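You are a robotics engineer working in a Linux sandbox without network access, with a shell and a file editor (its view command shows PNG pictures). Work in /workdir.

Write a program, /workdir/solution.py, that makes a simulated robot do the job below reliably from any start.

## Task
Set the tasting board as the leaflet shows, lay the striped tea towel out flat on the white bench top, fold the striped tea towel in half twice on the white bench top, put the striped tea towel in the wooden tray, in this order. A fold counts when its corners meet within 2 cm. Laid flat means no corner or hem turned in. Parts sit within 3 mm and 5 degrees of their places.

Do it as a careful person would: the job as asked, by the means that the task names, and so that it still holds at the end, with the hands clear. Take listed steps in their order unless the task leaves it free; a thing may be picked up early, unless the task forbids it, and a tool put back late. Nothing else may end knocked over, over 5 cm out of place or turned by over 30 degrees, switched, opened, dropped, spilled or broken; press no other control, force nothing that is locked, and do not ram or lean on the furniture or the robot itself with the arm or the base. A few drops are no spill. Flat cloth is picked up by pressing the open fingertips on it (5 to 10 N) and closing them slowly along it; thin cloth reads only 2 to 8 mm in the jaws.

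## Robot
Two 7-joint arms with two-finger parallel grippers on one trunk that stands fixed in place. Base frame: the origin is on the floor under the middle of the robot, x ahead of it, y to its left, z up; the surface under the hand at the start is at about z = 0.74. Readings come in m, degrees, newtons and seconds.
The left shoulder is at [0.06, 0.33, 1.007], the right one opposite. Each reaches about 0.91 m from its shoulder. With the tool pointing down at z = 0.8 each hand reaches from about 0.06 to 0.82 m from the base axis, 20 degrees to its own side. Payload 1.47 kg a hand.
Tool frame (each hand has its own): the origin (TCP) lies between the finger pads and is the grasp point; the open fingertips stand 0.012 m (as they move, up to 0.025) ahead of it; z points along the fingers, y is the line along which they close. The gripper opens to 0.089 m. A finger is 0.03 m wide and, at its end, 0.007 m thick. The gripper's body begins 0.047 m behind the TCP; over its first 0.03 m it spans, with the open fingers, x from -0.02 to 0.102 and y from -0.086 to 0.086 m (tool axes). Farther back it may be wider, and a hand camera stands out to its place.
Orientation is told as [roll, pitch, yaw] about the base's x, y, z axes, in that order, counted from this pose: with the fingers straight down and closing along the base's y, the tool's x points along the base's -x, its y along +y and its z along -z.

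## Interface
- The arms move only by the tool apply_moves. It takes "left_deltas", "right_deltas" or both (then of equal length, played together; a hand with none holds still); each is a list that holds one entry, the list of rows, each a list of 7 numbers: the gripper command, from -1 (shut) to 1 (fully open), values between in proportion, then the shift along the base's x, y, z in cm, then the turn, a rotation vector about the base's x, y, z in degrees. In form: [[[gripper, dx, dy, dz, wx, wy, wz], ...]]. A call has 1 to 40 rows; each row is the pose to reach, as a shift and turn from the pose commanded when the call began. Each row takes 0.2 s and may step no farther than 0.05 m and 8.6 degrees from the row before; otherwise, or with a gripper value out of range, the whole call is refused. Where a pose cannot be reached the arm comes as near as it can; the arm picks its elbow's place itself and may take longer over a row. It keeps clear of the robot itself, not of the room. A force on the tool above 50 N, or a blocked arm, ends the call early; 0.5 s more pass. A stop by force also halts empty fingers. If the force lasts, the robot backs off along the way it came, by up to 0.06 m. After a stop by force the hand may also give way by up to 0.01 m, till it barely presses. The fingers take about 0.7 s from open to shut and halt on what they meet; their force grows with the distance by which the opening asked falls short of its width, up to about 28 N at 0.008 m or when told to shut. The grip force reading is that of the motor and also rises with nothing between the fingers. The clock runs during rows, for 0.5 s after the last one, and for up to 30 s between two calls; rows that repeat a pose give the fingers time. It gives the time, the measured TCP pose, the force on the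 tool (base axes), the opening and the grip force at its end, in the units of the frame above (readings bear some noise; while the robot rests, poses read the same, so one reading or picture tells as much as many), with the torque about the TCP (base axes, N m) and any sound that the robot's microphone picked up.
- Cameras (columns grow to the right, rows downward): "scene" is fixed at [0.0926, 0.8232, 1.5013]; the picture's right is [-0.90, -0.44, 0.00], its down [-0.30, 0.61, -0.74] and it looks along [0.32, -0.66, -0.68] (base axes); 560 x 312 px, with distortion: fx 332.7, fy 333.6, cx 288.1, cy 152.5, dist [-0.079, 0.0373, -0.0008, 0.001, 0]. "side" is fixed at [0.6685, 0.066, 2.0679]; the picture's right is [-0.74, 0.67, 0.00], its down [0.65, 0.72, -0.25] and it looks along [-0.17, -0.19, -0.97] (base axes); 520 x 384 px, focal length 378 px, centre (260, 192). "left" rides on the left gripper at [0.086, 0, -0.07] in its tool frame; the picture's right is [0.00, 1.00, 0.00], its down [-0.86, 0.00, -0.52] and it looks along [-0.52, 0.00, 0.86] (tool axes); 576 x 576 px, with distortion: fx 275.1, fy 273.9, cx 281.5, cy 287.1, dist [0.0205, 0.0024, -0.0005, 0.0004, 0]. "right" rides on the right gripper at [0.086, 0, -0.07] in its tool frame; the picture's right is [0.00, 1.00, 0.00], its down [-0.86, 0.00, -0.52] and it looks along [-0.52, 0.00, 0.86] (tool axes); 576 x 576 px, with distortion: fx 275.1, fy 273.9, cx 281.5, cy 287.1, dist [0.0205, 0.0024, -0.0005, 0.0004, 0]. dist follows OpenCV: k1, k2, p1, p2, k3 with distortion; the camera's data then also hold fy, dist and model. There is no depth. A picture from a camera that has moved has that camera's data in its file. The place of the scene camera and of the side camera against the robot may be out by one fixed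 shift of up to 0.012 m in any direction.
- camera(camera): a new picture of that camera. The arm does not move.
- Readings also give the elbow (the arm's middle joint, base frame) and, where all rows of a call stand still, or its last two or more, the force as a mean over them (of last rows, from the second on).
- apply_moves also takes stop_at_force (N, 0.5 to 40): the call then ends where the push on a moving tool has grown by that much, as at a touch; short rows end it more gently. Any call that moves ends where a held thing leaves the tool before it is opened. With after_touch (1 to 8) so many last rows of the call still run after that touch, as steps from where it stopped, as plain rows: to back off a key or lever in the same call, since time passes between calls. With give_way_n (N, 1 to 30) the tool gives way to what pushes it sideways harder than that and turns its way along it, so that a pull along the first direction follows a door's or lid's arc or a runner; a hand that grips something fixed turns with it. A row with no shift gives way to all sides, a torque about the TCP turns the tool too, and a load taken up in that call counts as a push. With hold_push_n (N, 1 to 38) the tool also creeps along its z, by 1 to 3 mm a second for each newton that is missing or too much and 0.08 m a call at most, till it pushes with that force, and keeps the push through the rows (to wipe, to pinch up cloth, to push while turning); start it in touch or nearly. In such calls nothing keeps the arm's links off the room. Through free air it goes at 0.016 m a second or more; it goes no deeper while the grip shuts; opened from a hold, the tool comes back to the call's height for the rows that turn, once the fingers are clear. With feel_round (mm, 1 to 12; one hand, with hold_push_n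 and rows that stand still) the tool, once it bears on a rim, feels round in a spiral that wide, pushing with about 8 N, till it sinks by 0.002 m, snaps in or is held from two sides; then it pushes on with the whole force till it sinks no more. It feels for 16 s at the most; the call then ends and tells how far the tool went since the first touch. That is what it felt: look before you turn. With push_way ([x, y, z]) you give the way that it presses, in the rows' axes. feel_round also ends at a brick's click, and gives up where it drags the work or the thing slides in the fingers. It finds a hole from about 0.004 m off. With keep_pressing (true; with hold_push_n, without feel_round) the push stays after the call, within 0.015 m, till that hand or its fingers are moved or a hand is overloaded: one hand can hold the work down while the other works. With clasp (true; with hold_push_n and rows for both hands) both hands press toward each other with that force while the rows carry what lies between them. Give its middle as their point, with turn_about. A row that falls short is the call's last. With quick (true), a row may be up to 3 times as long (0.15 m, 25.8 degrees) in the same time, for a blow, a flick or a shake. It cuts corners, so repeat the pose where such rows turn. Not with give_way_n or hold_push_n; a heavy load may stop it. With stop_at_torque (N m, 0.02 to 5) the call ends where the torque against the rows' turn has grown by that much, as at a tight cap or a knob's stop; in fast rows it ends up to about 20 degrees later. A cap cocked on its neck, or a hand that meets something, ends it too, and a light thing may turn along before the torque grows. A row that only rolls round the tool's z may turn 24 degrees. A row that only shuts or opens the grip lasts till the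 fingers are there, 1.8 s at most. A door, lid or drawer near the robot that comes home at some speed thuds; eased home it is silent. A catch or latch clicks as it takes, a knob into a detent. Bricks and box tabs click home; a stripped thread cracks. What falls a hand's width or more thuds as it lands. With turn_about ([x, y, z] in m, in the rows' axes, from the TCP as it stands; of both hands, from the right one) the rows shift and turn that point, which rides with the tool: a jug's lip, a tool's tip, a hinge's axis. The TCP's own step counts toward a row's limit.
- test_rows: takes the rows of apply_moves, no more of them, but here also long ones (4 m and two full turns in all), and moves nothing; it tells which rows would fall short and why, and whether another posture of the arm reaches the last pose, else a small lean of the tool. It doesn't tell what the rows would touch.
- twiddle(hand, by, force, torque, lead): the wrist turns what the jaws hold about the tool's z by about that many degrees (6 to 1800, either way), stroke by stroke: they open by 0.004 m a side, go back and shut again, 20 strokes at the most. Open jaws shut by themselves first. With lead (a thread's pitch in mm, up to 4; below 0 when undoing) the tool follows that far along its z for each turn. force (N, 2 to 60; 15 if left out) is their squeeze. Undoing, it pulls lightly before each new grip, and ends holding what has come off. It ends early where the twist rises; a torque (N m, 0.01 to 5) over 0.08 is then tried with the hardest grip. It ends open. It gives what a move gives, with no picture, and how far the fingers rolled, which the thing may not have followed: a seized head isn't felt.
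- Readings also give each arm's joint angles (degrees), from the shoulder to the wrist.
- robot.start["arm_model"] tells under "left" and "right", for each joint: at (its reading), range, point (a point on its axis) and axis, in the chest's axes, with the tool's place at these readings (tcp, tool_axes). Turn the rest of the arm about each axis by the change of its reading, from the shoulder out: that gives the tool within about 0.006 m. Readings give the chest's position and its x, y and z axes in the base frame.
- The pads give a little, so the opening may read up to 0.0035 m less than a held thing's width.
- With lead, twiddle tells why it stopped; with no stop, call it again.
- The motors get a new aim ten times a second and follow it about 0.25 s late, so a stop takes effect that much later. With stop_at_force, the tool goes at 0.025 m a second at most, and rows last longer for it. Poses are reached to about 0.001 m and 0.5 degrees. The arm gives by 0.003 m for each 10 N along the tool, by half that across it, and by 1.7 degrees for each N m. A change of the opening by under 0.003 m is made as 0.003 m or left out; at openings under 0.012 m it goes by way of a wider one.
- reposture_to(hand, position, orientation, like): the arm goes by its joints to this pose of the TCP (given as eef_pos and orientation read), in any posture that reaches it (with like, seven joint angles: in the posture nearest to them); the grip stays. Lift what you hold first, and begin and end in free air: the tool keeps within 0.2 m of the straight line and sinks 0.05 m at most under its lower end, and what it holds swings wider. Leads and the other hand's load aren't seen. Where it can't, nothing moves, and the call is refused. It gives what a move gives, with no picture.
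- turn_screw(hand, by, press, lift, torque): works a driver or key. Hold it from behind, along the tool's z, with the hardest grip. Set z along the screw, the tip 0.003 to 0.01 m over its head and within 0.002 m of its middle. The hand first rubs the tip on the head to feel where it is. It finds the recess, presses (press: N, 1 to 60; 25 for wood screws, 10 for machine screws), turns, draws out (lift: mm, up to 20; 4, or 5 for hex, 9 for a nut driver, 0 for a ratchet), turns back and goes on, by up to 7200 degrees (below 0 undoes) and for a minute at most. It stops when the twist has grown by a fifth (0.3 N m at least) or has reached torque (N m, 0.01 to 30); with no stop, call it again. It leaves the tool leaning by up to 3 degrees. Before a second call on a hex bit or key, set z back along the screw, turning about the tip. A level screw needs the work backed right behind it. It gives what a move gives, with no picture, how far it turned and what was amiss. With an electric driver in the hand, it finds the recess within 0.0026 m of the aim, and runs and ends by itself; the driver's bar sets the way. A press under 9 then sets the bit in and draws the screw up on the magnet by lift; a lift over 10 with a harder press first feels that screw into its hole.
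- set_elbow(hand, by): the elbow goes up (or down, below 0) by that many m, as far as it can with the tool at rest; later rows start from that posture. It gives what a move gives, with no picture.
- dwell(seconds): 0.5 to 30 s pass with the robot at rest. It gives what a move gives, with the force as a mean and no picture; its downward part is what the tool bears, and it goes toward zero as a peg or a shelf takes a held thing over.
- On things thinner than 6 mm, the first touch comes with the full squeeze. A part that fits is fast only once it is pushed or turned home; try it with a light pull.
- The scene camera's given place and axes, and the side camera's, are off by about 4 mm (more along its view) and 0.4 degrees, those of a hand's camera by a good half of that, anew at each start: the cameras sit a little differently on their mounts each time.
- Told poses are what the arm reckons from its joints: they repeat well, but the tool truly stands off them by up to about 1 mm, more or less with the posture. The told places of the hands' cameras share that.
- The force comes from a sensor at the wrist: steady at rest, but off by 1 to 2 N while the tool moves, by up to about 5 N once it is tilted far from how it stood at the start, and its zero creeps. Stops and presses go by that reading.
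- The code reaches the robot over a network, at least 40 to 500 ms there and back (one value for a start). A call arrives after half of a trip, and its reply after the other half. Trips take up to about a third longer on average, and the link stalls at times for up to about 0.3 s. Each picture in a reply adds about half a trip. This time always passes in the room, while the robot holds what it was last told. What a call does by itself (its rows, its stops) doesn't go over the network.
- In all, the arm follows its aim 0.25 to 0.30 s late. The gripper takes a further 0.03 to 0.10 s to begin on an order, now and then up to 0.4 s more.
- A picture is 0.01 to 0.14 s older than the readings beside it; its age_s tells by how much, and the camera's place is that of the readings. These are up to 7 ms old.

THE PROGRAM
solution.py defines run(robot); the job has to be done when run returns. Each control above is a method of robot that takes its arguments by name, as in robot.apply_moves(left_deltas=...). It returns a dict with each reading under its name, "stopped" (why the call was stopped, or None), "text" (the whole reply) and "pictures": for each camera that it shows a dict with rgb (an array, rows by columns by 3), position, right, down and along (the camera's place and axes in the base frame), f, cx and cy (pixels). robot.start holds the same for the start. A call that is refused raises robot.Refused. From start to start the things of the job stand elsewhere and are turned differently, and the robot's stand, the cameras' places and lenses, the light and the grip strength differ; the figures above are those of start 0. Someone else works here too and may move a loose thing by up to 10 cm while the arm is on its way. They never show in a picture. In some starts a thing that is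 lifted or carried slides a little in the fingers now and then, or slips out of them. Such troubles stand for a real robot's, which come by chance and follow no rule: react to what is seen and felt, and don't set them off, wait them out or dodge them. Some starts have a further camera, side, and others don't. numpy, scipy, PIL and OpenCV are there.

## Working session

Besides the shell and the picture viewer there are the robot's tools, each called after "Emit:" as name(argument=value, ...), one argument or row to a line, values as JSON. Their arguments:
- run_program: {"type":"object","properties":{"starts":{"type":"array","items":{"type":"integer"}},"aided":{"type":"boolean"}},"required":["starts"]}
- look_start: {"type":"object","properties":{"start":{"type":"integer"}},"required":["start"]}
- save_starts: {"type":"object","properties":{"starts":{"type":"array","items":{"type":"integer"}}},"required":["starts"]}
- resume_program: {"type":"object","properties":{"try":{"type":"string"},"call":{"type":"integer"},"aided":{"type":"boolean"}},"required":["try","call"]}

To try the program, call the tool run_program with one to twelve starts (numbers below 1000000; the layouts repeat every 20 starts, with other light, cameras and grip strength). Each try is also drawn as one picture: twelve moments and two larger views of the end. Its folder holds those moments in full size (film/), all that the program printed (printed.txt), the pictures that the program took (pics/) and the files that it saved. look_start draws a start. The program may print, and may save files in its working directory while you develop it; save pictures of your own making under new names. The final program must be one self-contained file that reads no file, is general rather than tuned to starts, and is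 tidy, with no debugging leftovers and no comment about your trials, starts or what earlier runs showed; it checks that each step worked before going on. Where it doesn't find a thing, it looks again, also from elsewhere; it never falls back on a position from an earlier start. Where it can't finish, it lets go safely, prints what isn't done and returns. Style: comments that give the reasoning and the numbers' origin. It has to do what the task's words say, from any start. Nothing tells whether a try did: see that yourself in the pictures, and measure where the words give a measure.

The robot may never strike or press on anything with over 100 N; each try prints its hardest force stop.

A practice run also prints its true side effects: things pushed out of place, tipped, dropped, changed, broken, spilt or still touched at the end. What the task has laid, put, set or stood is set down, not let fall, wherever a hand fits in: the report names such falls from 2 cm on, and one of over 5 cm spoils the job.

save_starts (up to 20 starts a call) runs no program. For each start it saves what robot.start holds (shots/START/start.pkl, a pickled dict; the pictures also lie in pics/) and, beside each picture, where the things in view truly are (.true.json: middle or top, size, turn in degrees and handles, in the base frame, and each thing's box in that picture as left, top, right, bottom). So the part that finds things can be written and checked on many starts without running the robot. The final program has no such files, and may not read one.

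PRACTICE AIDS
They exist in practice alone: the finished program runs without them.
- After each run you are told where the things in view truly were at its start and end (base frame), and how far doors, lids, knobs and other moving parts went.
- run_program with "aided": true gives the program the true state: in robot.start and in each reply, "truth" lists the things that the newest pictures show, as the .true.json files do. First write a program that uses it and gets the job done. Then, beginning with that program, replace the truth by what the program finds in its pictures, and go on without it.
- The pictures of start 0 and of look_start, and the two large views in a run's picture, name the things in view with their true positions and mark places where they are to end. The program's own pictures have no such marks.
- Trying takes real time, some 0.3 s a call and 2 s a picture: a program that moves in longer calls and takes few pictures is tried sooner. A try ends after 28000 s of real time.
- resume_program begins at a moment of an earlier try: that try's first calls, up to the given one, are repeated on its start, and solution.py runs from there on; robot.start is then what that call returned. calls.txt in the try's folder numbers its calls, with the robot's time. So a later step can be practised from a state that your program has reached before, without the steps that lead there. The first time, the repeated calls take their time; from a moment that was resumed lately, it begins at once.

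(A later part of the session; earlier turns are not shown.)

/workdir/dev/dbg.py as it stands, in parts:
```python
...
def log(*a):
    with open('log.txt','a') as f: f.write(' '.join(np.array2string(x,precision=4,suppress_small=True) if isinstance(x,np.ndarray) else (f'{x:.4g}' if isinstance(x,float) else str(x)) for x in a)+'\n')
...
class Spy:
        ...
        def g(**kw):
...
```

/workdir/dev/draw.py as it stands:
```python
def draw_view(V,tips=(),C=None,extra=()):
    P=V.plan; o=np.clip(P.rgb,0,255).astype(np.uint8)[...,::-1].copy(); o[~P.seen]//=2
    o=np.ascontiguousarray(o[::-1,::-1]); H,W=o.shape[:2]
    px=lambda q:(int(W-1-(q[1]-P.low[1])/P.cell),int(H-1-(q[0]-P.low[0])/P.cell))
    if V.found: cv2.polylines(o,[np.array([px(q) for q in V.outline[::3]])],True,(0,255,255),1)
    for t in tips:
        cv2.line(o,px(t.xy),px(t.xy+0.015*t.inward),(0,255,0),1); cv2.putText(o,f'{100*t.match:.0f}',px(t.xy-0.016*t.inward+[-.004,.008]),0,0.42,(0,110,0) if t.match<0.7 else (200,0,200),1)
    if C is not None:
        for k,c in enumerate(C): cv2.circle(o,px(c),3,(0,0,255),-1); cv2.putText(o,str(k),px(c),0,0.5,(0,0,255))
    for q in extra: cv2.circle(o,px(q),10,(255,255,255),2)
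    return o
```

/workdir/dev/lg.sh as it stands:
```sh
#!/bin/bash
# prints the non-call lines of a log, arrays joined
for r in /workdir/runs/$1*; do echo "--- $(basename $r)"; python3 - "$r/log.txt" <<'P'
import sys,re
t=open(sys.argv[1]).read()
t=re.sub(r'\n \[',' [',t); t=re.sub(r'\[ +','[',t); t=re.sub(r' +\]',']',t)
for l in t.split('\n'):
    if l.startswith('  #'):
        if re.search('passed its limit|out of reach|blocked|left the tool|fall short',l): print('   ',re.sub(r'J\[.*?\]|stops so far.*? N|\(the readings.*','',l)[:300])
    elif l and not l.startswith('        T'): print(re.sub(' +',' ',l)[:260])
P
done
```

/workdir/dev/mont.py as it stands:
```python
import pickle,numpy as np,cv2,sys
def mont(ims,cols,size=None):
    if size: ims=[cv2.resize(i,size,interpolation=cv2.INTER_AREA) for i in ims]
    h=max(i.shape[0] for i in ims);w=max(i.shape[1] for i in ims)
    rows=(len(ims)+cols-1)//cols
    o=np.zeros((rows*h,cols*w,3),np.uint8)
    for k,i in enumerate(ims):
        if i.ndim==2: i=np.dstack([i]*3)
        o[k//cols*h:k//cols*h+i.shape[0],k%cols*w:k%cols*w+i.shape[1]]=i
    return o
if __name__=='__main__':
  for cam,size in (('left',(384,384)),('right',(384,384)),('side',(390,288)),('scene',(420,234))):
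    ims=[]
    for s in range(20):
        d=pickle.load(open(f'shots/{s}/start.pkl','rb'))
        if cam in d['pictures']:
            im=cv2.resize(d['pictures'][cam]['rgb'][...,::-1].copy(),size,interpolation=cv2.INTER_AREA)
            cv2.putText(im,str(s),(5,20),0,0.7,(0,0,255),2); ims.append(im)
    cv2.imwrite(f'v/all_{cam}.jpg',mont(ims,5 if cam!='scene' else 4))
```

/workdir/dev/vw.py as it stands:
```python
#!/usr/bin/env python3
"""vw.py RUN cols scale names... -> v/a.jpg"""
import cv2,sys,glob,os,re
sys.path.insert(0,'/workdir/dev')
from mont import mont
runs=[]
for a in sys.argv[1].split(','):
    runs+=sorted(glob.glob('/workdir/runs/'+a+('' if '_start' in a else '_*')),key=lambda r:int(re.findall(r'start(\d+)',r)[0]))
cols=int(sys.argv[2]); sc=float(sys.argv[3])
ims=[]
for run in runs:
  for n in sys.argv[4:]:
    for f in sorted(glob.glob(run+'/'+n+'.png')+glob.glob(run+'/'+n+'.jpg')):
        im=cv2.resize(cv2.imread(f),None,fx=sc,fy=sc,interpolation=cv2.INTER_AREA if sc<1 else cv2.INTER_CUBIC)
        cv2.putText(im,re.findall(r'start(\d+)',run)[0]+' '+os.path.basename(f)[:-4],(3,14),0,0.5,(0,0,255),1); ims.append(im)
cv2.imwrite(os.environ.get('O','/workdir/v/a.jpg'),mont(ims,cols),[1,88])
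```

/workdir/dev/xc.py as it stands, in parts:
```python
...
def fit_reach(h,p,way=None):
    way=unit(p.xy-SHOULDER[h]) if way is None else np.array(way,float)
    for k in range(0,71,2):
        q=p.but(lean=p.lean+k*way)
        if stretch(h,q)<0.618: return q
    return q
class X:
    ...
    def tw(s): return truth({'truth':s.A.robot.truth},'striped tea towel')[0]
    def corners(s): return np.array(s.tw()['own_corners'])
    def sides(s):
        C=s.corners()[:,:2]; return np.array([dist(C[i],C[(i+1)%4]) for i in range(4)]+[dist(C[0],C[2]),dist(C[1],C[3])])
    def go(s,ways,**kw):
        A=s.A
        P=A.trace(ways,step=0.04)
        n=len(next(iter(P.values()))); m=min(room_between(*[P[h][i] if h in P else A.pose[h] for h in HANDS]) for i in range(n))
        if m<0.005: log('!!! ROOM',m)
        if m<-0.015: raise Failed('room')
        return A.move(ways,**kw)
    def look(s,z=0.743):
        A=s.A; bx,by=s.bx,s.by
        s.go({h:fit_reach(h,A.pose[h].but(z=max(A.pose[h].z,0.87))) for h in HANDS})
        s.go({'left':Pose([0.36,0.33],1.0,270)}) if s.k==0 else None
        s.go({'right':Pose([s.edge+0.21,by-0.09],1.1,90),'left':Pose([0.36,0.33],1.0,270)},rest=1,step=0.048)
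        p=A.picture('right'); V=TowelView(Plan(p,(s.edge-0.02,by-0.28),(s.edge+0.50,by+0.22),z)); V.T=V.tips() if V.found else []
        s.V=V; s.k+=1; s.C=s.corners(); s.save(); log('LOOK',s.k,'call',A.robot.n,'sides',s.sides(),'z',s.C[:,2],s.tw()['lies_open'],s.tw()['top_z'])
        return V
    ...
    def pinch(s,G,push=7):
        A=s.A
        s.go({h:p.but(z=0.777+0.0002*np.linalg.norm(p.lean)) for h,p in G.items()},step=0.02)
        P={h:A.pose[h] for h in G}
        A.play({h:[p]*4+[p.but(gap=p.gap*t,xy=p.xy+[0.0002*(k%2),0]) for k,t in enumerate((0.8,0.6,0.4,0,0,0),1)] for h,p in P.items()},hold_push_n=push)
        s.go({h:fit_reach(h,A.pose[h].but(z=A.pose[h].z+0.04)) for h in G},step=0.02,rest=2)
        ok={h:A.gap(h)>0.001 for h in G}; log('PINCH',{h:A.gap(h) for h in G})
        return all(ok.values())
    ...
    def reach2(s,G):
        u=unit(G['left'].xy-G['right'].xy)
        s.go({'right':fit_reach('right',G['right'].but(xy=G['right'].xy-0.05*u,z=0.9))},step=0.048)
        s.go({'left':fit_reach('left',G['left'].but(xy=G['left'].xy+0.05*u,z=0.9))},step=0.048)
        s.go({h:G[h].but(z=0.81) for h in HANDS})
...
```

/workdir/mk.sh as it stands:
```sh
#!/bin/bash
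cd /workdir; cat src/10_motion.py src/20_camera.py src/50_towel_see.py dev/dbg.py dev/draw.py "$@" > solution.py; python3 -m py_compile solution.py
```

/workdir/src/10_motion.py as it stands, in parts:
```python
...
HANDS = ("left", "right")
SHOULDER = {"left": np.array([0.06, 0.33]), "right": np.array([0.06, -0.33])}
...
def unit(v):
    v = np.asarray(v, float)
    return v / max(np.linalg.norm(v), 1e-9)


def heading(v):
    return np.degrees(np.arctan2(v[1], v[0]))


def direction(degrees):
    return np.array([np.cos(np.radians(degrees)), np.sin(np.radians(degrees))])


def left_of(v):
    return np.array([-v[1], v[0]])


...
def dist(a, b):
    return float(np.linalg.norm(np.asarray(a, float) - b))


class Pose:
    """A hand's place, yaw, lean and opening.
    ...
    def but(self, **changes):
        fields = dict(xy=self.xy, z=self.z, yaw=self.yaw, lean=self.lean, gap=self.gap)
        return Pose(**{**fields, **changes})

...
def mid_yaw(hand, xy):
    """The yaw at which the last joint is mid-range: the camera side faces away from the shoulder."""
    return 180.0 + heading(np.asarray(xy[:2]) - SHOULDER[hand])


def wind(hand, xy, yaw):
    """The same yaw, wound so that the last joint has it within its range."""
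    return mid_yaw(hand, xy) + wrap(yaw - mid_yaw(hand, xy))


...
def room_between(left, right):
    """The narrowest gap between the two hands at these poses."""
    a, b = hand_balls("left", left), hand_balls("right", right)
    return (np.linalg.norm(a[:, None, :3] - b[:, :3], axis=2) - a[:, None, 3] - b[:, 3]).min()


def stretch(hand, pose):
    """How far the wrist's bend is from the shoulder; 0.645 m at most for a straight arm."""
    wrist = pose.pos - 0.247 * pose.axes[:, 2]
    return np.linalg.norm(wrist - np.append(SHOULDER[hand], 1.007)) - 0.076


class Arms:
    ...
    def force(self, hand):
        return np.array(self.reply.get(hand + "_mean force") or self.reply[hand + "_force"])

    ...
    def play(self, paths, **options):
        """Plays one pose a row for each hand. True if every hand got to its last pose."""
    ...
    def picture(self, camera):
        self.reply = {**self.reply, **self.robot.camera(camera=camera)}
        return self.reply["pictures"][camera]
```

View /workdir/v/a.jpg

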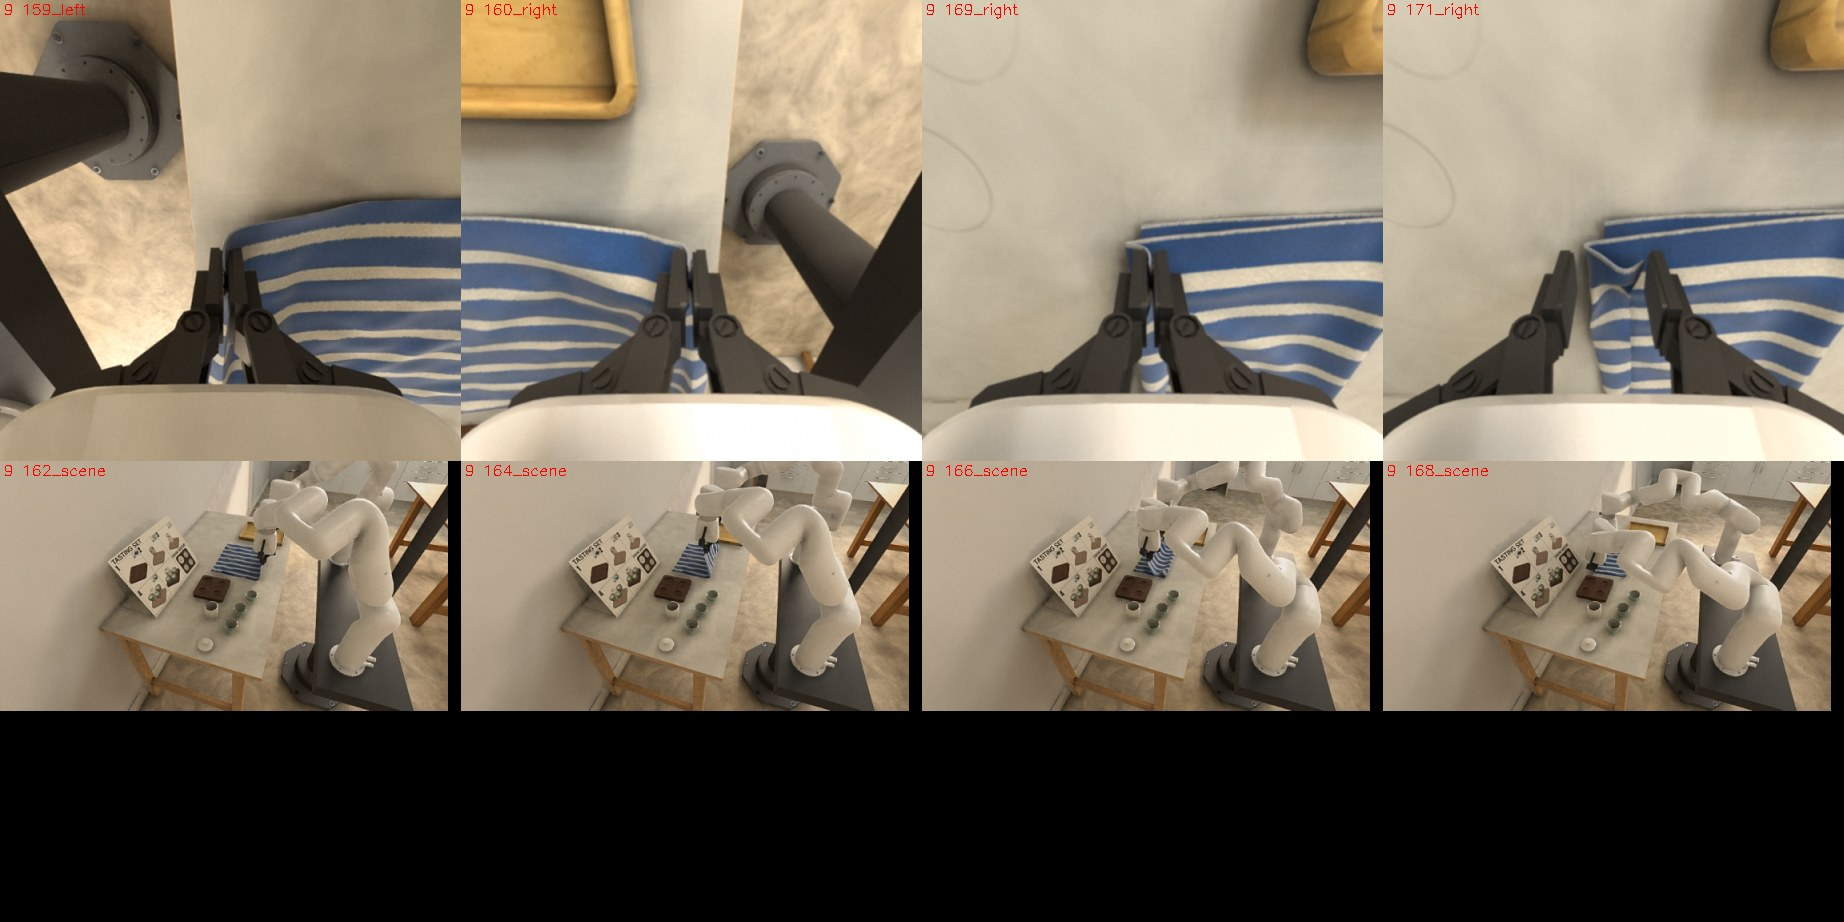

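```bash
cd /workdir && cat > dev/x5.py <<'E'
BXY=(0.696,-0.11)
OFF=0.0; GAP=0.05
def frame(x):
    C=x.corners(); o=np.argsort(C[:,0]); n=sorted(o[:2],key=lambda i:-C[i,1]); f=sorted(o[2:],key=lambda i:-C[i,1])
    return n,f
def run(robot):
    x=X(robot); A=x.A; x.k=1
    x.look(); n,f=frame(x); C=x.corners()
    M=[(C[i,:2]+C[j,:2])/2 for i,j in zip(n,f)]
    u=unit(M[0]-M[1]); a=-left_of(u)
    G={h:Pose(m+OFF*a-s*0.016*u,0.79,wind(h,m,heading(u)+(180 if h=='left' else 0)),gap=GAP) for h,m,s in (('left',M[0],1),('right',M[1],-1))}
    x.reach2(G); x.pinch(G); C=x.corners()
    log('mismatch',[float((C[i,:2]+C[j,:2]-2*A.pose[h].xy)@a) for h,i,j in zip(HANDS,n,f)])
    A.picture('left'); A.picture('right')
    def P(t,z): return {h:fit_reach(h,G[h].but(xy=G[h].xy+t*a,z=z,gap=0)) for h in HANDS}
    x.go(P(0,0.98),step=0.025,rest=3); log('hang',x.corners()); A.picture('right')
    x.go(P(-0.17,0.98),step=0.025,rest=3); log('hang',x.corners())
    W=[P(-0.08,0.935),P(0.06,0.80),P(0.10,0.773)]
    x.go({h:[w[h] for w in W] for h in HANDS},step=0.02); log('laid',x.corners())
    A.picture('right')
    A.play({h:[A.pose[h].but(gap=0.04)]*2 for h in HANDS}); log('opened',x.corners()); A.picture('right')
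    x.look(); log('end',x.corners())
E
./mk.sh dev/xc.py dev/x5.py
```

```text
(no output)
```

Emit:
resume_program(
  try="010_start9",
  call=118,
  aided=true,
)

```text
start 9: the program ran to its end; ended at 349 s after 21 calls; force stops 0; side effects: none; picture: runs/011_start9/film.png
truly, at the start (base frame, m): tasting board middle [0.669, 0.124, 0.749], turned -179.0 degrees; brewing cup middle [0.614, 0.273, 0.768], turned 154.0 degrees; china lid middle [0.581, 0.426, 0.754], turned 150.0 degrees; tasting bowl middle [0.5, 0.229, 0.759], turned -66.0 degrees; tasting bowl middle [0.512, 0.322, 0.759], turned 120.0 degrees; tasting bowl middle [0.473, 0.136, 0.759], turned -37.0 degrees; striped tea towel middle [0.608, -0.115, 0.758], its own corners [[0.53, -0.09, 0.741], [0.586, -0.147, 0.741], [0.713, -0.08, 0.741], [0.606, -0.015, 0.741]], 22% lying open; white bench top top [0.696, -0.11, 0.74], turned -90.0 degrees; towel tray top [0.536, -0.47, 0.745], turned -90.0 degrees; wooden tray middle [0.536, -0.47, 0.752], turned -90.0 degrees
truly, at the end (base frame, m): tasting board middle [0.669, 0.124, 0.749], turned -179.0 degrees; brewing cup middle [0.614, 0.273, 0.768], turned 154.0 degrees; china lid middle [0.581, 0.426, 0.754], turned 150.0 degrees; tasting bowl middle [0.5, 0.229, 0.759], turned -66.0 degrees; tasting bowl middle [0.512, 0.322, 0.759], turned 120.0 degrees; tasting bowl middle [0.473, 0.136, 0.759], turned -37.0 degrees; striped tea towel middle [0.566, -0.147, 0.743], its own corners [[0.472, -0.297, 0.76], [0.471, -0.014, 0.742], [0.473, 0.002, 0.742], [0.486, -0.292, 0.744]], 50% lying open; white bench top top [0.696, -0.11, 0.74], turned -90.0 degrees; towel tray top [0.536, -0.47, 0.745], turned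 -90.0 degrees; wooden tray middle [0.536, -0.47, 0.752], turned -90.0 degrees
```

```bash
cd /workdir; tail -n 3 runs/010_start9/calls.txt | cut -c1-150; dev/lg.sh 011; ls runs/011_start9/pics | grep png | tr '\n' ' '; python3 dev/vw.py 011 4 0.8 'o?' 'pics/1[5-9]*' 
```

```text
139 343.7 s apply_moves
140 347.3 s apply_moves
141 347.4 s camera
--- 011_start9
LOOK 2 call 3 sides [0.284 0.3886 0.2921 0.3952 0.4935 0.479] z [0.751 0.741 0.747 0.743] 0.98 0.751
PINCH {'left': 0.0028, 'right': 0.0028}
mismatch [-0.002642513204140079, -0.002220322157465991]
hang [[0.534 -0.294 0.771] [0.547 -0.011 0.77] [0.561 0.004 0.771] [0.564 -0.288 0.769]]
hang [[0.356 -0.296 0.771] [0.363 -0.014 0.771] [0.378 0.002 0.771] [0.385 -0.29 0.768]]
laid [[0.474 -0.297 0.761] [0.472 -0.013 0.741] [0.474 0.003 0.742] [0.487 -0.292 0.744]]
opened [[0.472 -0.297 0.76] [0.471 -0.014 0.742] [0.474 0.002 0.742] [0.486 -0.292 0.744]]
LOOK 3 call 21 sides [0.283 0.0161 0.2943 0.0149 0.299 0.2784] z [0.76 0.742 0.742 0.744] 0.5 0.76
end [[0.472 -0.297 0.76] [0.471 -0.014 0.742] [0.473 0.002 0.742] [0.486 -0.292 0.744]]
152_right.png 155_right.png 163_left.png 164_right.png 166_right.png 169_right.png 171_right.png 175_right.png 
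```

View /workdir/v/a.jpg

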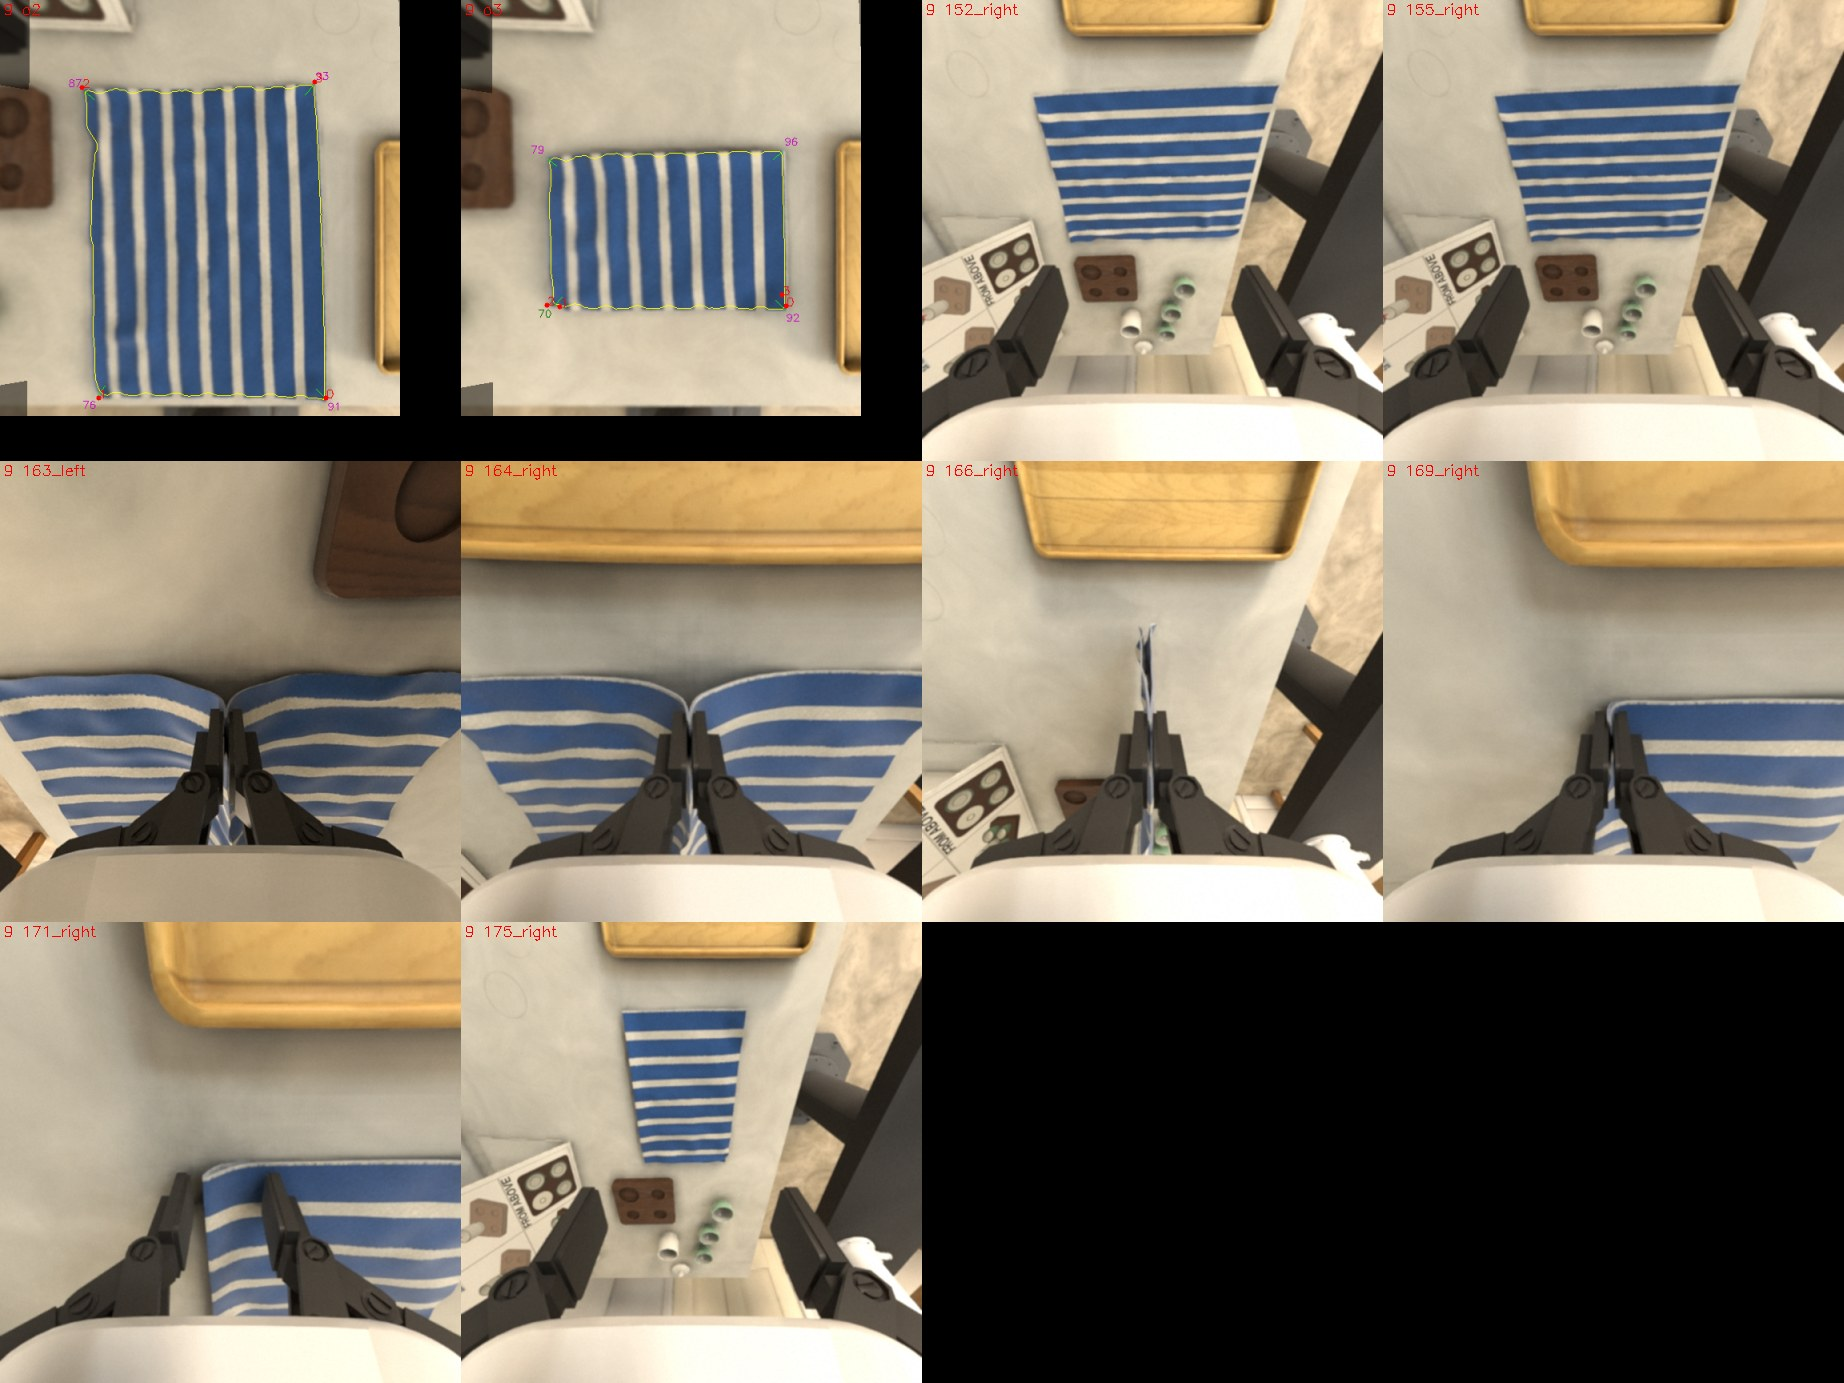

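```bash
cd /workdir && cat > dev/x5.py <<'E'
BXY=(0.696,-0.11)
def frame(x):
    C=x.corners(); o=np.argsort(C[:,0]); n=sorted(o[:2],key=lambda i:-C[i,1]); f=sorted(o[2:],key=lambda i:-C[i,1])
    return n,f
def st(x,t): log(t,x.sides(),x.corners()[:,2],x.tw()['top_z'],x.tw()['lies_open'])
def run(robot):
    x=X(robot); A=x.A; x.k=1
    x.look(); n,f=frame(x)
    A.robot.dwell(seconds=20); st(x,'waited')
    for i,j in ((n[0],f[1]),(f[0],n[1])):
        C=x.corners(); u=unit(C[i,:2]-C[j,:2]); out={'left':u,'right':-u}
        G={h:Pose(c[:2]-0.07*out[h],0.765,wind(h,c[:2],heading(u)+(90 if h=='left' else 90)),gap=0) for h,c in (('left',C[i]),('right',C[j]))}
        G={h:g.but(yaw=mid_yaw(h,g.xy)+(g.yaw-mid_yaw(h,g.xy)+90)%180-90) for h,g in G.items()}
        G={h:g.but(lean=fit_reach(h,g.but(xy=g.xy+0.085*out[h])).lean) for h,g in G.items()}
        x.reach2(G); x.go({h:G[h].but(z=0.775) for h in HANDS},step=0.02)
        A.play({h:[A.pose[h]]*5 for h in HANDS},hold_push_n=4); st(x,'down')
        p=dict(A.pose)
        A.play({h:[p[h].but(xy=p[h].xy+0.008*k*out[h]) for k in range(1,5)] for h in HANDS},hold_push_n=4); st(x,'apart'); log(A.force('left'),A.force('right'),[x.corners()[k]-A.pose[h].pos for k,h in ((i,'left'),(j,'right'))])
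        p=dict(A.pose)
        A.play({h:[p[h].but(xy=p[h].xy+0.008*k*out[h]) for k in range(1,6)] for h in HANDS},hold_push_n=4); st(x,'apart'); log(A.force('left'),A.force('right'),[x.corners()[k]-A.pose[h].pos for k,h in ((i,'left'),(j,'right'))])
        x.look()
E
./mk.sh dev/xc.py dev/x5.py
```

```text
(no output)
```

Emit:
resume_program(
  try="008_start9",
  call=106,
  aided=true,
)

```text
start 9: the program ran to its end; ended at 363 s after 24 calls; force stops 0; side effects: none; picture: runs/012_start9/film.png
truly, at the start (base frame, m): tasting board middle [0.669, 0.124, 0.749], turned -179.0 degrees; brewing cup middle [0.614, 0.273, 0.768], turned 154.0 degrees; china lid middle [0.581, 0.426, 0.754], turned 150.0 degrees; tasting bowl middle [0.5, 0.229, 0.759], turned -66.0 degrees; tasting bowl middle [0.512, 0.322, 0.759], turned 120.0 degrees; tasting bowl middle [0.473, 0.136, 0.759], turned -37.0 degrees; striped tea towel middle [0.608, -0.115, 0.758], its own corners [[0.53, -0.09, 0.741], [0.586, -0.147, 0.741], [0.713, -0.08, 0.741], [0.606, -0.015, 0.741]], 22% lying open; white bench top top [0.696, -0.11, 0.74], turned -90.0 degrees; towel tray top [0.536, -0.47, 0.745], turned -90.0 degrees; wooden tray middle [0.536, -0.47, 0.752], turned -90.0 degrees
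truly, at the end (base frame, m): tasting board middle [0.669, 0.124, 0.749], turned -179.0 degrees; brewing cup middle [0.614, 0.273, 0.768], turned 154.0 degrees; china lid middle [0.581, 0.426, 0.754], turned 150.0 degrees; tasting bowl middle [0.5, 0.229, 0.759], turned -66.0 degrees; tasting bowl middle [0.512, 0.322, 0.759], turned 120.0 degrees; tasting bowl middle [0.473, 0.136, 0.759], turned -37.0 degrees; striped tea towel middle [0.514, -0.129, 0.744], its own corners [[0.406, -0.249, 0.743], [0.355, 0.016, 0.741], [0.725, -0.015, 0.742], [0.669, -0.271, 0.741]], 78% lying open; white bench top top [0.696, -0.11, 0.74], turned -90.0 degrees; towel tray top [0.536, -0.47, 0.745], turned -90.0 degrees; wooden tray middle [0.536, -0.47, 0.752], turned -90.0 degrees
```

```bash
cd /workdir; dev/lg.sh 012; python3 dev/vw.py 012 4 1 'o?' 
```

```text
--- 012_start9
LOOK 2 call 3 sides [0.274 0.381 0.2921 0.3911 0.4879 0.469] z [0.762 0.741 0.747 0.743] 0.98 0.762
waited [0.274 0.381 0.2921 0.3911 0.4879 0.469] [0.762 0.741 0.747 0.743] 0.762 0.98
down [0.274 0.381 0.2921 0.3911 0.4879 0.469] [0.762 0.741 0.747 0.743] 0.762 0.98
apart [0.2771 0.3722 0.2925 0.383 0.4434 0.5006] [0.759 0.747 0.747 0.744] 0.759 0.89
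[1.8 -1.9 3.5] [-2.4 2.1 3.6] [array([-0.0453, 0.0294, -0.0188]), array([0.0504, -0.0297, -0.022])]
apart [0.2645 0.3634 0.2767 0.3591 0.3458 0.5364] [0.752 0.743 0.748 0.746] 0.786 0.69
[13.9 -8.7 0.3] [-14.9 9.2 6.4] [array([-0.0253, 0.0255, -0.0239]), array([0.0471, -0.0187, -0.0201])]
LOOK 3 call 14 sides [0.2625 0.361 0.2695 0.2462 0.3337 0.4538] z [0.741 0.737 0.746 0.741] 0.72 0.774
down [0.2625 0.361 0.2695 0.2462 0.3337 0.4538] [0.741 0.737 0.747 0.741] 0.774 0.72
apart [0.2709 0.3867 0.285 0.2607 0.3896 0.4509] [0.743 0.739 0.743 0.741] 0.774 0.84
[-1.3 -0.6 3.2] [1.4 1.4 4.1] [array([0.0534, 0.0338, -0.0247]), array([-0.059 , -0.0402, -0.0232])]
apart [0.2706 0.3767 0.268 0.2634 0.412 0.4169] [0.742 0.741 0.754 0.741] 0.781 0.77
[-1.8 -1.8 3.] [2.8 2.2 4.4] [array([0.0313, 0.0083, -0.0137]), array([-0.0432, -0.0241, -0.0251])]
LOOK 4 call 24 sides [0.2699 0.3713 0.2621 0.2639 0.3956 0.4254] z [0.743 0.741 0.742 0.741] 0.78 0.781
```

View /workdir/v/a.jpg

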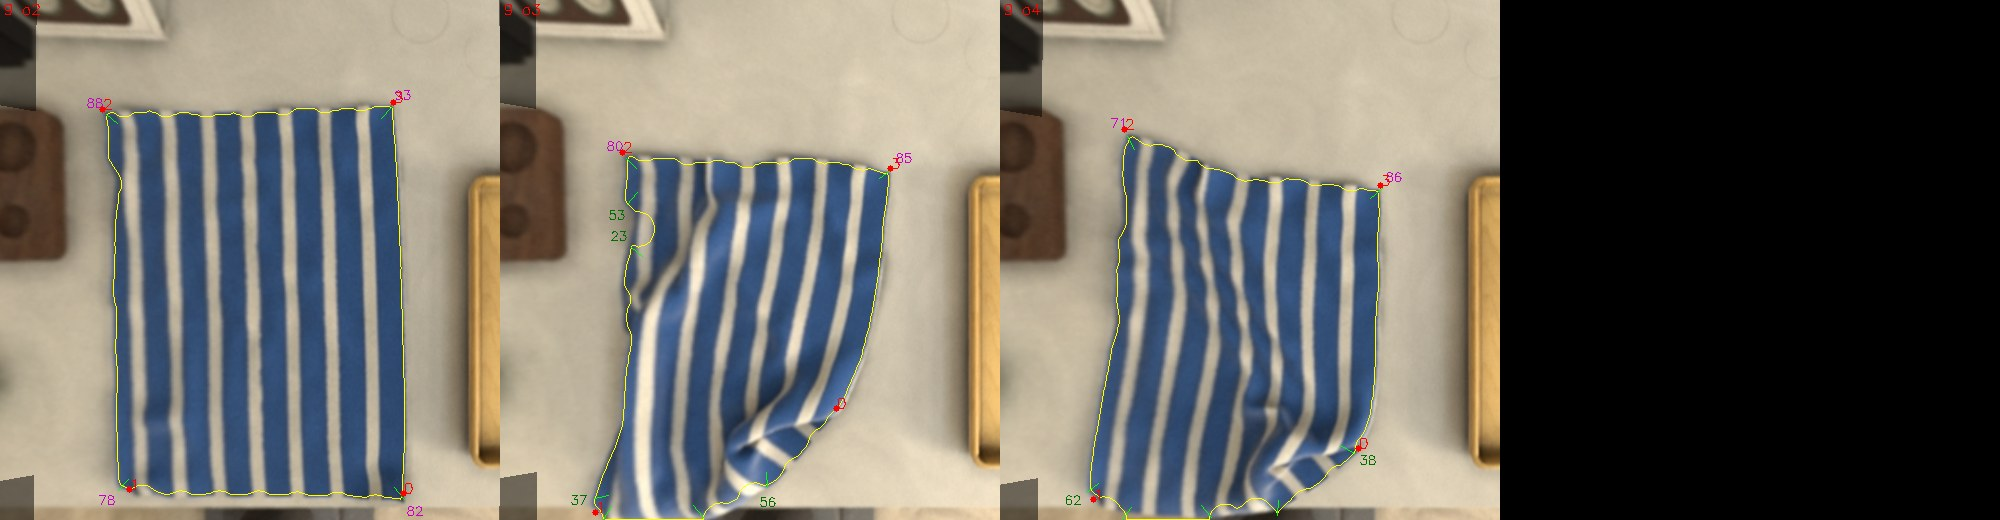

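```bash
cd /workdir && cat > dev/x5.py <<'E'
BXY=(0.696,-0.11)
def frame(x):
    C=x.corners(); o=np.argsort(C[:,0]); n=sorted(o[:2],key=lambda i:-C[i,1]); f=sorted(o[2:],key=lambda i:-C[i,1])
    return n,f
def spread(x):
    C=x.corners(); return max(dist(a,b) for a in C for b in C)
def run(robot):
    x=X(robot); A=x.A; x.k=1; e=x.edge; cy=x.cy
    x.look(); n,f=frame(x); C=x.corners()
    M=[(C[i,:2]+C[j,:2])/2 for i,j in zip(n,f)]
    u=unit(M[0]-M[1]); d=dist(*M)-0.032
    def L(c,th,z,d,yl,gap=0,ln=0):
        u=direction(th)
        return {'left':fit_reach('left',Pose(c+u*d/2,z,th+yl,-u*ln,gap)),'right':fit_reach('right',Pose(c-u*d/2,z,th,u*ln,gap))}
    c=(M[0]+M[1])/2; th=heading(u)
    G=L(c,th,0.765,d,0,0.05); x.reach2(G); x.pinch(G)
    x.go(L(c,th,0.98,d,0),step=0.025,rest=1); log('hang',x.corners())
    c=np.array([e+0.19,cy]); y=np.array([0,1.])
    x.go(L(c+0.12*y,180,0.98,d,0),step=0.025,turn=6,rest=4); log('hang',x.corners(),room_between(A.pose['left'],A.pose['right']))
    W=[L(c+t*y,180,z,d,0) for t,z in ((0.04,0.94),(-0.07,0.80),(-0.10,0.773))]
    x.go({h:[w[h] for w in W] for h in HANDS},step=0.02); log('laid',x.corners())
    A.play({h:[A.pose[h].but(gap=0.04)]*2 for h in HANDS})
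    x.go({h:A.pose[h].but(z=0.9) for h in HANDS}); x.go({'left':Pose([0.36,0.33],1.0,270)})
    x.look(); log('end',x.corners())
    R=cv2.minAreaRect(x.V.outline.astype(np.float32)); log(R)
    C=x.corners(); m=C[:,:2].mean(0); u=left_of(unit(C[np.argmax(C[:,0]),:2]-C[np.argmin(C[:,0]),:2])); 
    o=np.argsort(C[:,0]); u=left_of(unit(C[o[2:],:2].mean(0)-C[o[:2],:2].mean(0)))
    w=0.192; d=w-0.032; c=m-u*w/2; th=heading(u)
    G=L(c,th,0.765,d,180,0.05,6); x.reach2(G); x.pinch(G); A.picture('left'); A.picture('right')
    x.go(L(c,th,0.93,d,180,0,6),step=0.025,rest=1); log('hang2',x.corners()); A.picture('left')
    c=np.array([e+0.2,cy]); a=np.array([1.,0])
    x.go(L(c-0.1*a,90,0.93,d,180,0,6),step=0.025,rest=3)
    W=[L(c+t*a,90,z,d,180,0,6) for t,z in ((-0.02,0.89),(0.06,0.80),(0.09,0.776))]
    x.go({h:[w[h] for w in W] for h in HANDS},step=0.02); log('laid2',x.corners())
    A.play({h:[A.pose[h].but(gap=0.04)]*2 for h in HANDS})
    x.look(); log('end2',x.corners(),spread(x))
    pts=x.V.outline; far=pts[np.abs(pts[:,1]-x.V.centre[1])<0.01,0].max()
    G={'right':Pose([far-0.008,x.V.centre[1]],0.765,90,gap=0.05)}
    x.go({'right':G['right'].but(z=0.82)}); A.picture('right'); x.pinch(G); A.picture('right')
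    p=A.pose['right']; x.go({'right':p.but(z=0.96)},step=0.02,rest=2); log('hang3',x.corners()); A.picture('right'); A.picture('scene')
    t=np.array([x.bx-0.16,x.by-0.36])
    x.go({'right':p.but(xy=t-0.085*a,z=0.96)},step=0.025,rest=3)
    x.go({'right':[p.but(xy=t+k*a,z=z) for k,z in ((-0.075,0.93),(-0.02,0.895),(0.045,0.805),(0.07,0.781))]},step=0.02); log('laid3',x.corners())
    A.play({'right':[A.pose['right'].but(gap=0.035)]*2}); x.go({'right':A.pose['right'].but(z=0.88)}); x.go({'right':Pose(t,0.98,90)}); A.picture('right'); log('end3',x.corners(),spread(x),x.tw())
E
./mk.sh dev/xc.py dev/x5.py
```

```text
(no output)
```

Emit:
resume_program(
  try="010_start9",
  call=118,
  aided=true,
)

```text
start 9: the program crashed; ended at 341 s after 11 calls; force stops 0; side effects: tasting towel is still touched; picture: runs/013_start9/film.png
truly, at the start (base frame, m): tasting board middle [0.669, 0.124, 0.749], turned -179.0 degrees; brewing cup middle [0.614, 0.273, 0.768], turned 154.0 degrees; china lid middle [0.581, 0.426, 0.754], turned 150.0 degrees; tasting bowl middle [0.5, 0.229, 0.759], turned -66.0 degrees; tasting bowl middle [0.512, 0.322, 0.759], turned 120.0 degrees; tasting bowl middle [0.473, 0.136, 0.759], turned -37.0 degrees; striped tea towel middle [0.608, -0.115, 0.758], its own corners [[0.53, -0.09, 0.741], [0.586, -0.147, 0.741], [0.713, -0.08, 0.741], [0.606, -0.015, 0.741]], 22% lying open; white bench top top [0.696, -0.11, 0.74], turned -90.0 degrees; towel tray top [0.536, -0.47, 0.745], turned -90.0 degrees; wooden tray middle [0.536, -0.47, 0.752], turned -90.0 degrees
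truly, at the end (base frame, m): tasting board middle [0.669, 0.124, 0.749], turned -179.0 degrees; brewing cup middle [0.614, 0.273, 0.768], turned 154.0 degrees; china lid middle [0.581, 0.426, 0.754], turned 150.0 degrees; tasting bowl middle [0.5, 0.229, 0.759], turned -66.0 degrees; tasting bowl middle [0.512, 0.322, 0.759], turned 120.0 degrees; tasting bowl middle [0.473, 0.136, 0.759], turned -37.0 degrees; striped tea towel middle [0.545, -0.035, 0.866], its own corners [[0.693, -0.053, 0.773], [0.409, -0.04, 0.774], [0.393, -0.017, 0.776], [0.684, -0.026, 0.771]], 7% lying open; white bench top top [0.696, -0.11, 0.74], turned -90.0 degrees; towel tray top [0.536, -0.47, 0.745], turned -90.0 degrees; leaflet middle [0.923, 0.153, 0.873], turned -92.0 degrees
Traceback (most recent call last):
  File "solution.py", line 542, in run
    x.go({h:[w[h] for w in W] for h in HANDS},step=0.02); log('laid',x.corners())
    ~~~~^^^^^^^^^^^^^^^^^^^^^^^^^^^^^^^^^^^^^^^^^^^^^^^^
  File "solution.py", line 431, in go
    if m<-0.015: raise Failed('room')
                 ^^^^^^^^^^^^^^^^^^^^
<run_path>.Failed: room
```

```bash
cd /workdir; dev/lg.sh 013; python3 dev/vw.py 013 4 0.8 'o[34]' 'pics/1[7-9]*' 'pics/2*' 
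```

```text
--- 013_start9
LOOK 2 call 3 sides [0.284 0.3886 0.2921 0.3952 0.4935 0.479] z [0.751 0.741 0.747 0.743] 0.98 0.751
PINCH {'left': 0.0028, 'right': 0.0028}
hang [[0.536 -0.293 0.771] [0.54 -0.009 0.775] [0.56 0.006 0.776] [0.563 -0.285 0.77]]
!!! ROOM 0.00306
hang [[0.693 -0.052 0.773] [0.409 -0.039 0.774] [0.393 -0.016 0.776] [0.684 -0.027 0.771]] 0.02811
!!! ROOM -0.02913Traceback (most recent call last):
  File "/workdir/dev/vw.py", line 16, in <module>
    cv2.imwrite(os.environ.get('O','/workdir/v/a.jpg'),mont(ims,cols),[1,88])
                                                       ~~~~^^^^^^^^^^
  File "/workdir/dev/mont.py", line 4, in mont
    h=max(i.shape[0] for i in ims);w=max(i.shape[1] for i in ims)
ValueError: max() iterable argument is empty
```

View /workdir/v/a.jpg

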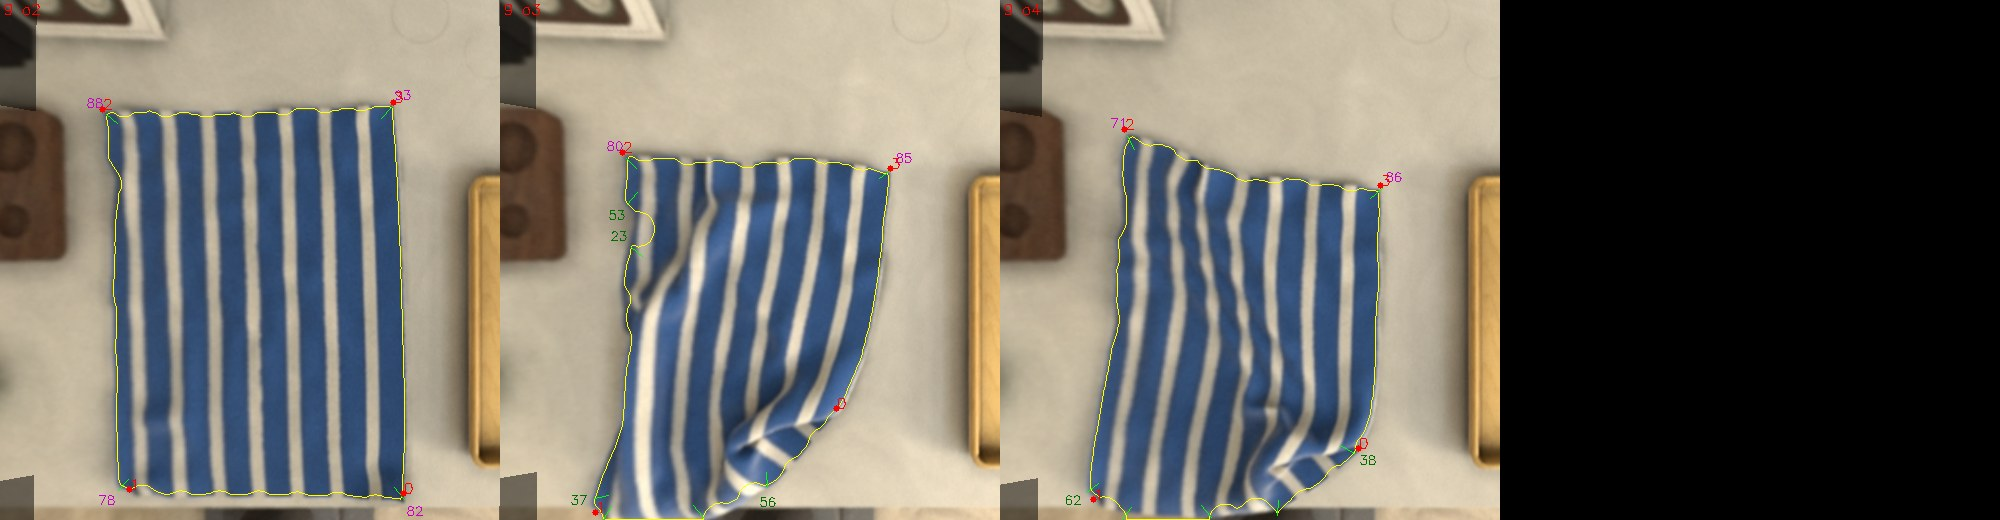

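```bash
cd /workdir && cat > dev/t_turn.py <<'E'
exec(open('/workdir/src/10_motion.py').read())
def fit_reach(h,p,way=None):
    way=unit(p.xy-SHOULDER[h]) if way is None else np.array(way,float)
    for k in range(0,71,2):
        q=p.but(lean=p.lean+k*way)
        if stretch(h,q)<0.618: return q
    return q
LAY=[(0.206,-0.21),(0.206,-0.06),(0.256,-0.16),(0.306,-0.16),(0.356,-0.11),(0.356,-0.01),(0.356,-0.21)]
for th in (145,155,165):
  for sgn in (1,-1):
    for ln in (0,15):
        out=[]
        for e,by in LAY:
            c=np.array([e+0.19,by-0.045]); u=direction(th); a=sgn*left_of(u)*-1  # sgn 1: toward +y
            m=9;ml=0
            for t,z in ((-0.12,0.98),(-0.04,0.94),(0.07,0.8),(0.1,0.773)):
                l=fit_reach('left',Pose(c+t*a+0.13*u,z,th,ln*left_of(u),0.0)); r=fit_reach('right',Pose(c+t*a-0.13*u,z,th,(0,0),0.0))
                m=min(m,room_between(l,r)); ml=max(ml,np.linalg.norm(l.lean),np.linalg.norm(r.lean))
            u2=direction(th-90); pr=c-0.08*u2; pl=c+0.08*u2
            out.append(f"{m:6.3f}/{ml:2.0f}/{th-90-mid_yaw('right',pr):4.0f}")
        print(th,sgn,ln,*out)
for ln in (0,6,12): print(ln,room_between(Pose([.45,.08],.765,270,(0,-ln),.05),Pose([.45,-.08],.765,90,(0,ln),.05)))
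E
python3 dev/t_turn.py
```

```text
145 1 0  0.007/ 0/-127  0.081/ 0/-154  0.036/ 0/-135  0.039/ 0/-134  0.061/ 0/-139  0.077/ 4/-150  0.040/ 6/-126
145 1 15  0.064/15/-127  0.083/15/-154  0.083/15/-135  0.083/15/-134  0.083/15/-139  0.080/15/-150  0.079/15/-126
145 -1 0  0.017/ 0/-127  0.081/ 0/-154  0.045/ 0/-135  0.046/ 0/-134  0.067/ 8/-139  0.068/16/-150  0.028/ 4/-126
145 -1 15  0.074/15/-127  0.083/15/-154  0.083/15/-135  0.083/15/-134  0.076/15/-139  0.074/16/-150  0.078/15/-126
155 1 0 -0.010/ 2/-115  0.055/ 0/-142  0.007/ 0/-123  0.008/ 0/-122  0.028/ 0/-128  0.065/ 6/-139  0.018/14/-115
155 1 15  0.036/15/-115  0.083/15/-142  0.063/15/-123  0.065/15/-122  0.083/15/-128  0.077/15/-139  0.061/18/-115
155 -1 0 -0.008/ 0/-115  0.063/ 0/-142  0.014/ 0/-123  0.015/ 0/-122  0.034/ 8/-128  0.063/18/-139  0.005/ 4/-115
155 -1 15  0.046/15/-115  0.083/15/-142  0.072/15/-123  0.073/15/-122  0.074/15/-128  0.070/18/-139  0.055/15/-115
165 1 0 -0.010/ 8/-105  0.023/ 0/-130 -0.011/ 2/-112  0.002/ 6/-112 -0.002/ 0/-117  0.031/ 8/-128  0.004/20/-105
165 1 15  0.012/15/-105  0.081/15/-130  0.034/15/-112  0.035/15/-112  0.054/15/-117  0.074/15/-128  0.046/23/-105
165 -1 0 -0.027/ 0/-105  0.031/ 0/-130 -0.011/ 0/-112 -0.011/ 0/-112  0.004/ 8/-117  0.037/18/-128 -0.004/10/-105
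165 -1 15  0.020/15/-105  0.083/15/-130  0.043/15/-112  0.043/15/-112  0.061/15/-117  0.066/18/-128  0.026/15/-105
0 0.028000000000000008
6 0.050389225656745376
12 0.07340964701302502
```

```bash
cd /workdir && python3 - <<'E'
s=open('dev/x5.py').read()
s=s.replace("""    def L(c,th,z,d,yl,gap=0,ln=0):
        u=direction(th)
        return {'left':fit_reach('left',Pose(c+u*d/2,z,th+yl,-u*ln,gap))""","""    def L(c,th,z,d,yl,gap=0,ln=0,tl=0):
        u=direction(th)
        return {'left':fit_reach('left',Pose(c+u*d/2,z,th+yl,-u*ln+tl*left_of(u),gap))""")
s=s.replace("y=np.array([0,1.])","y=direction(60)").replace("L(c+0.12*y,180,0.98,d,0)","L(c+0.12*y,150,0.98,d,0,tl=15)").replace("L(c+t*y,180,z,d,0)","L(c+t*y,150,z,d,0,tl=15)")
s=s.replace("w=0.192; d=w-0.032; c=m-u*w/2; th=heading(u)","w=0.195; d=w-0.032; c=m-u*w/2; th=heading(u); log('th',th)")
open('dev/x5.py','w').write(s)
E
./mk.sh dev/xc.py dev/x5.py
```

```text
(no output)
```

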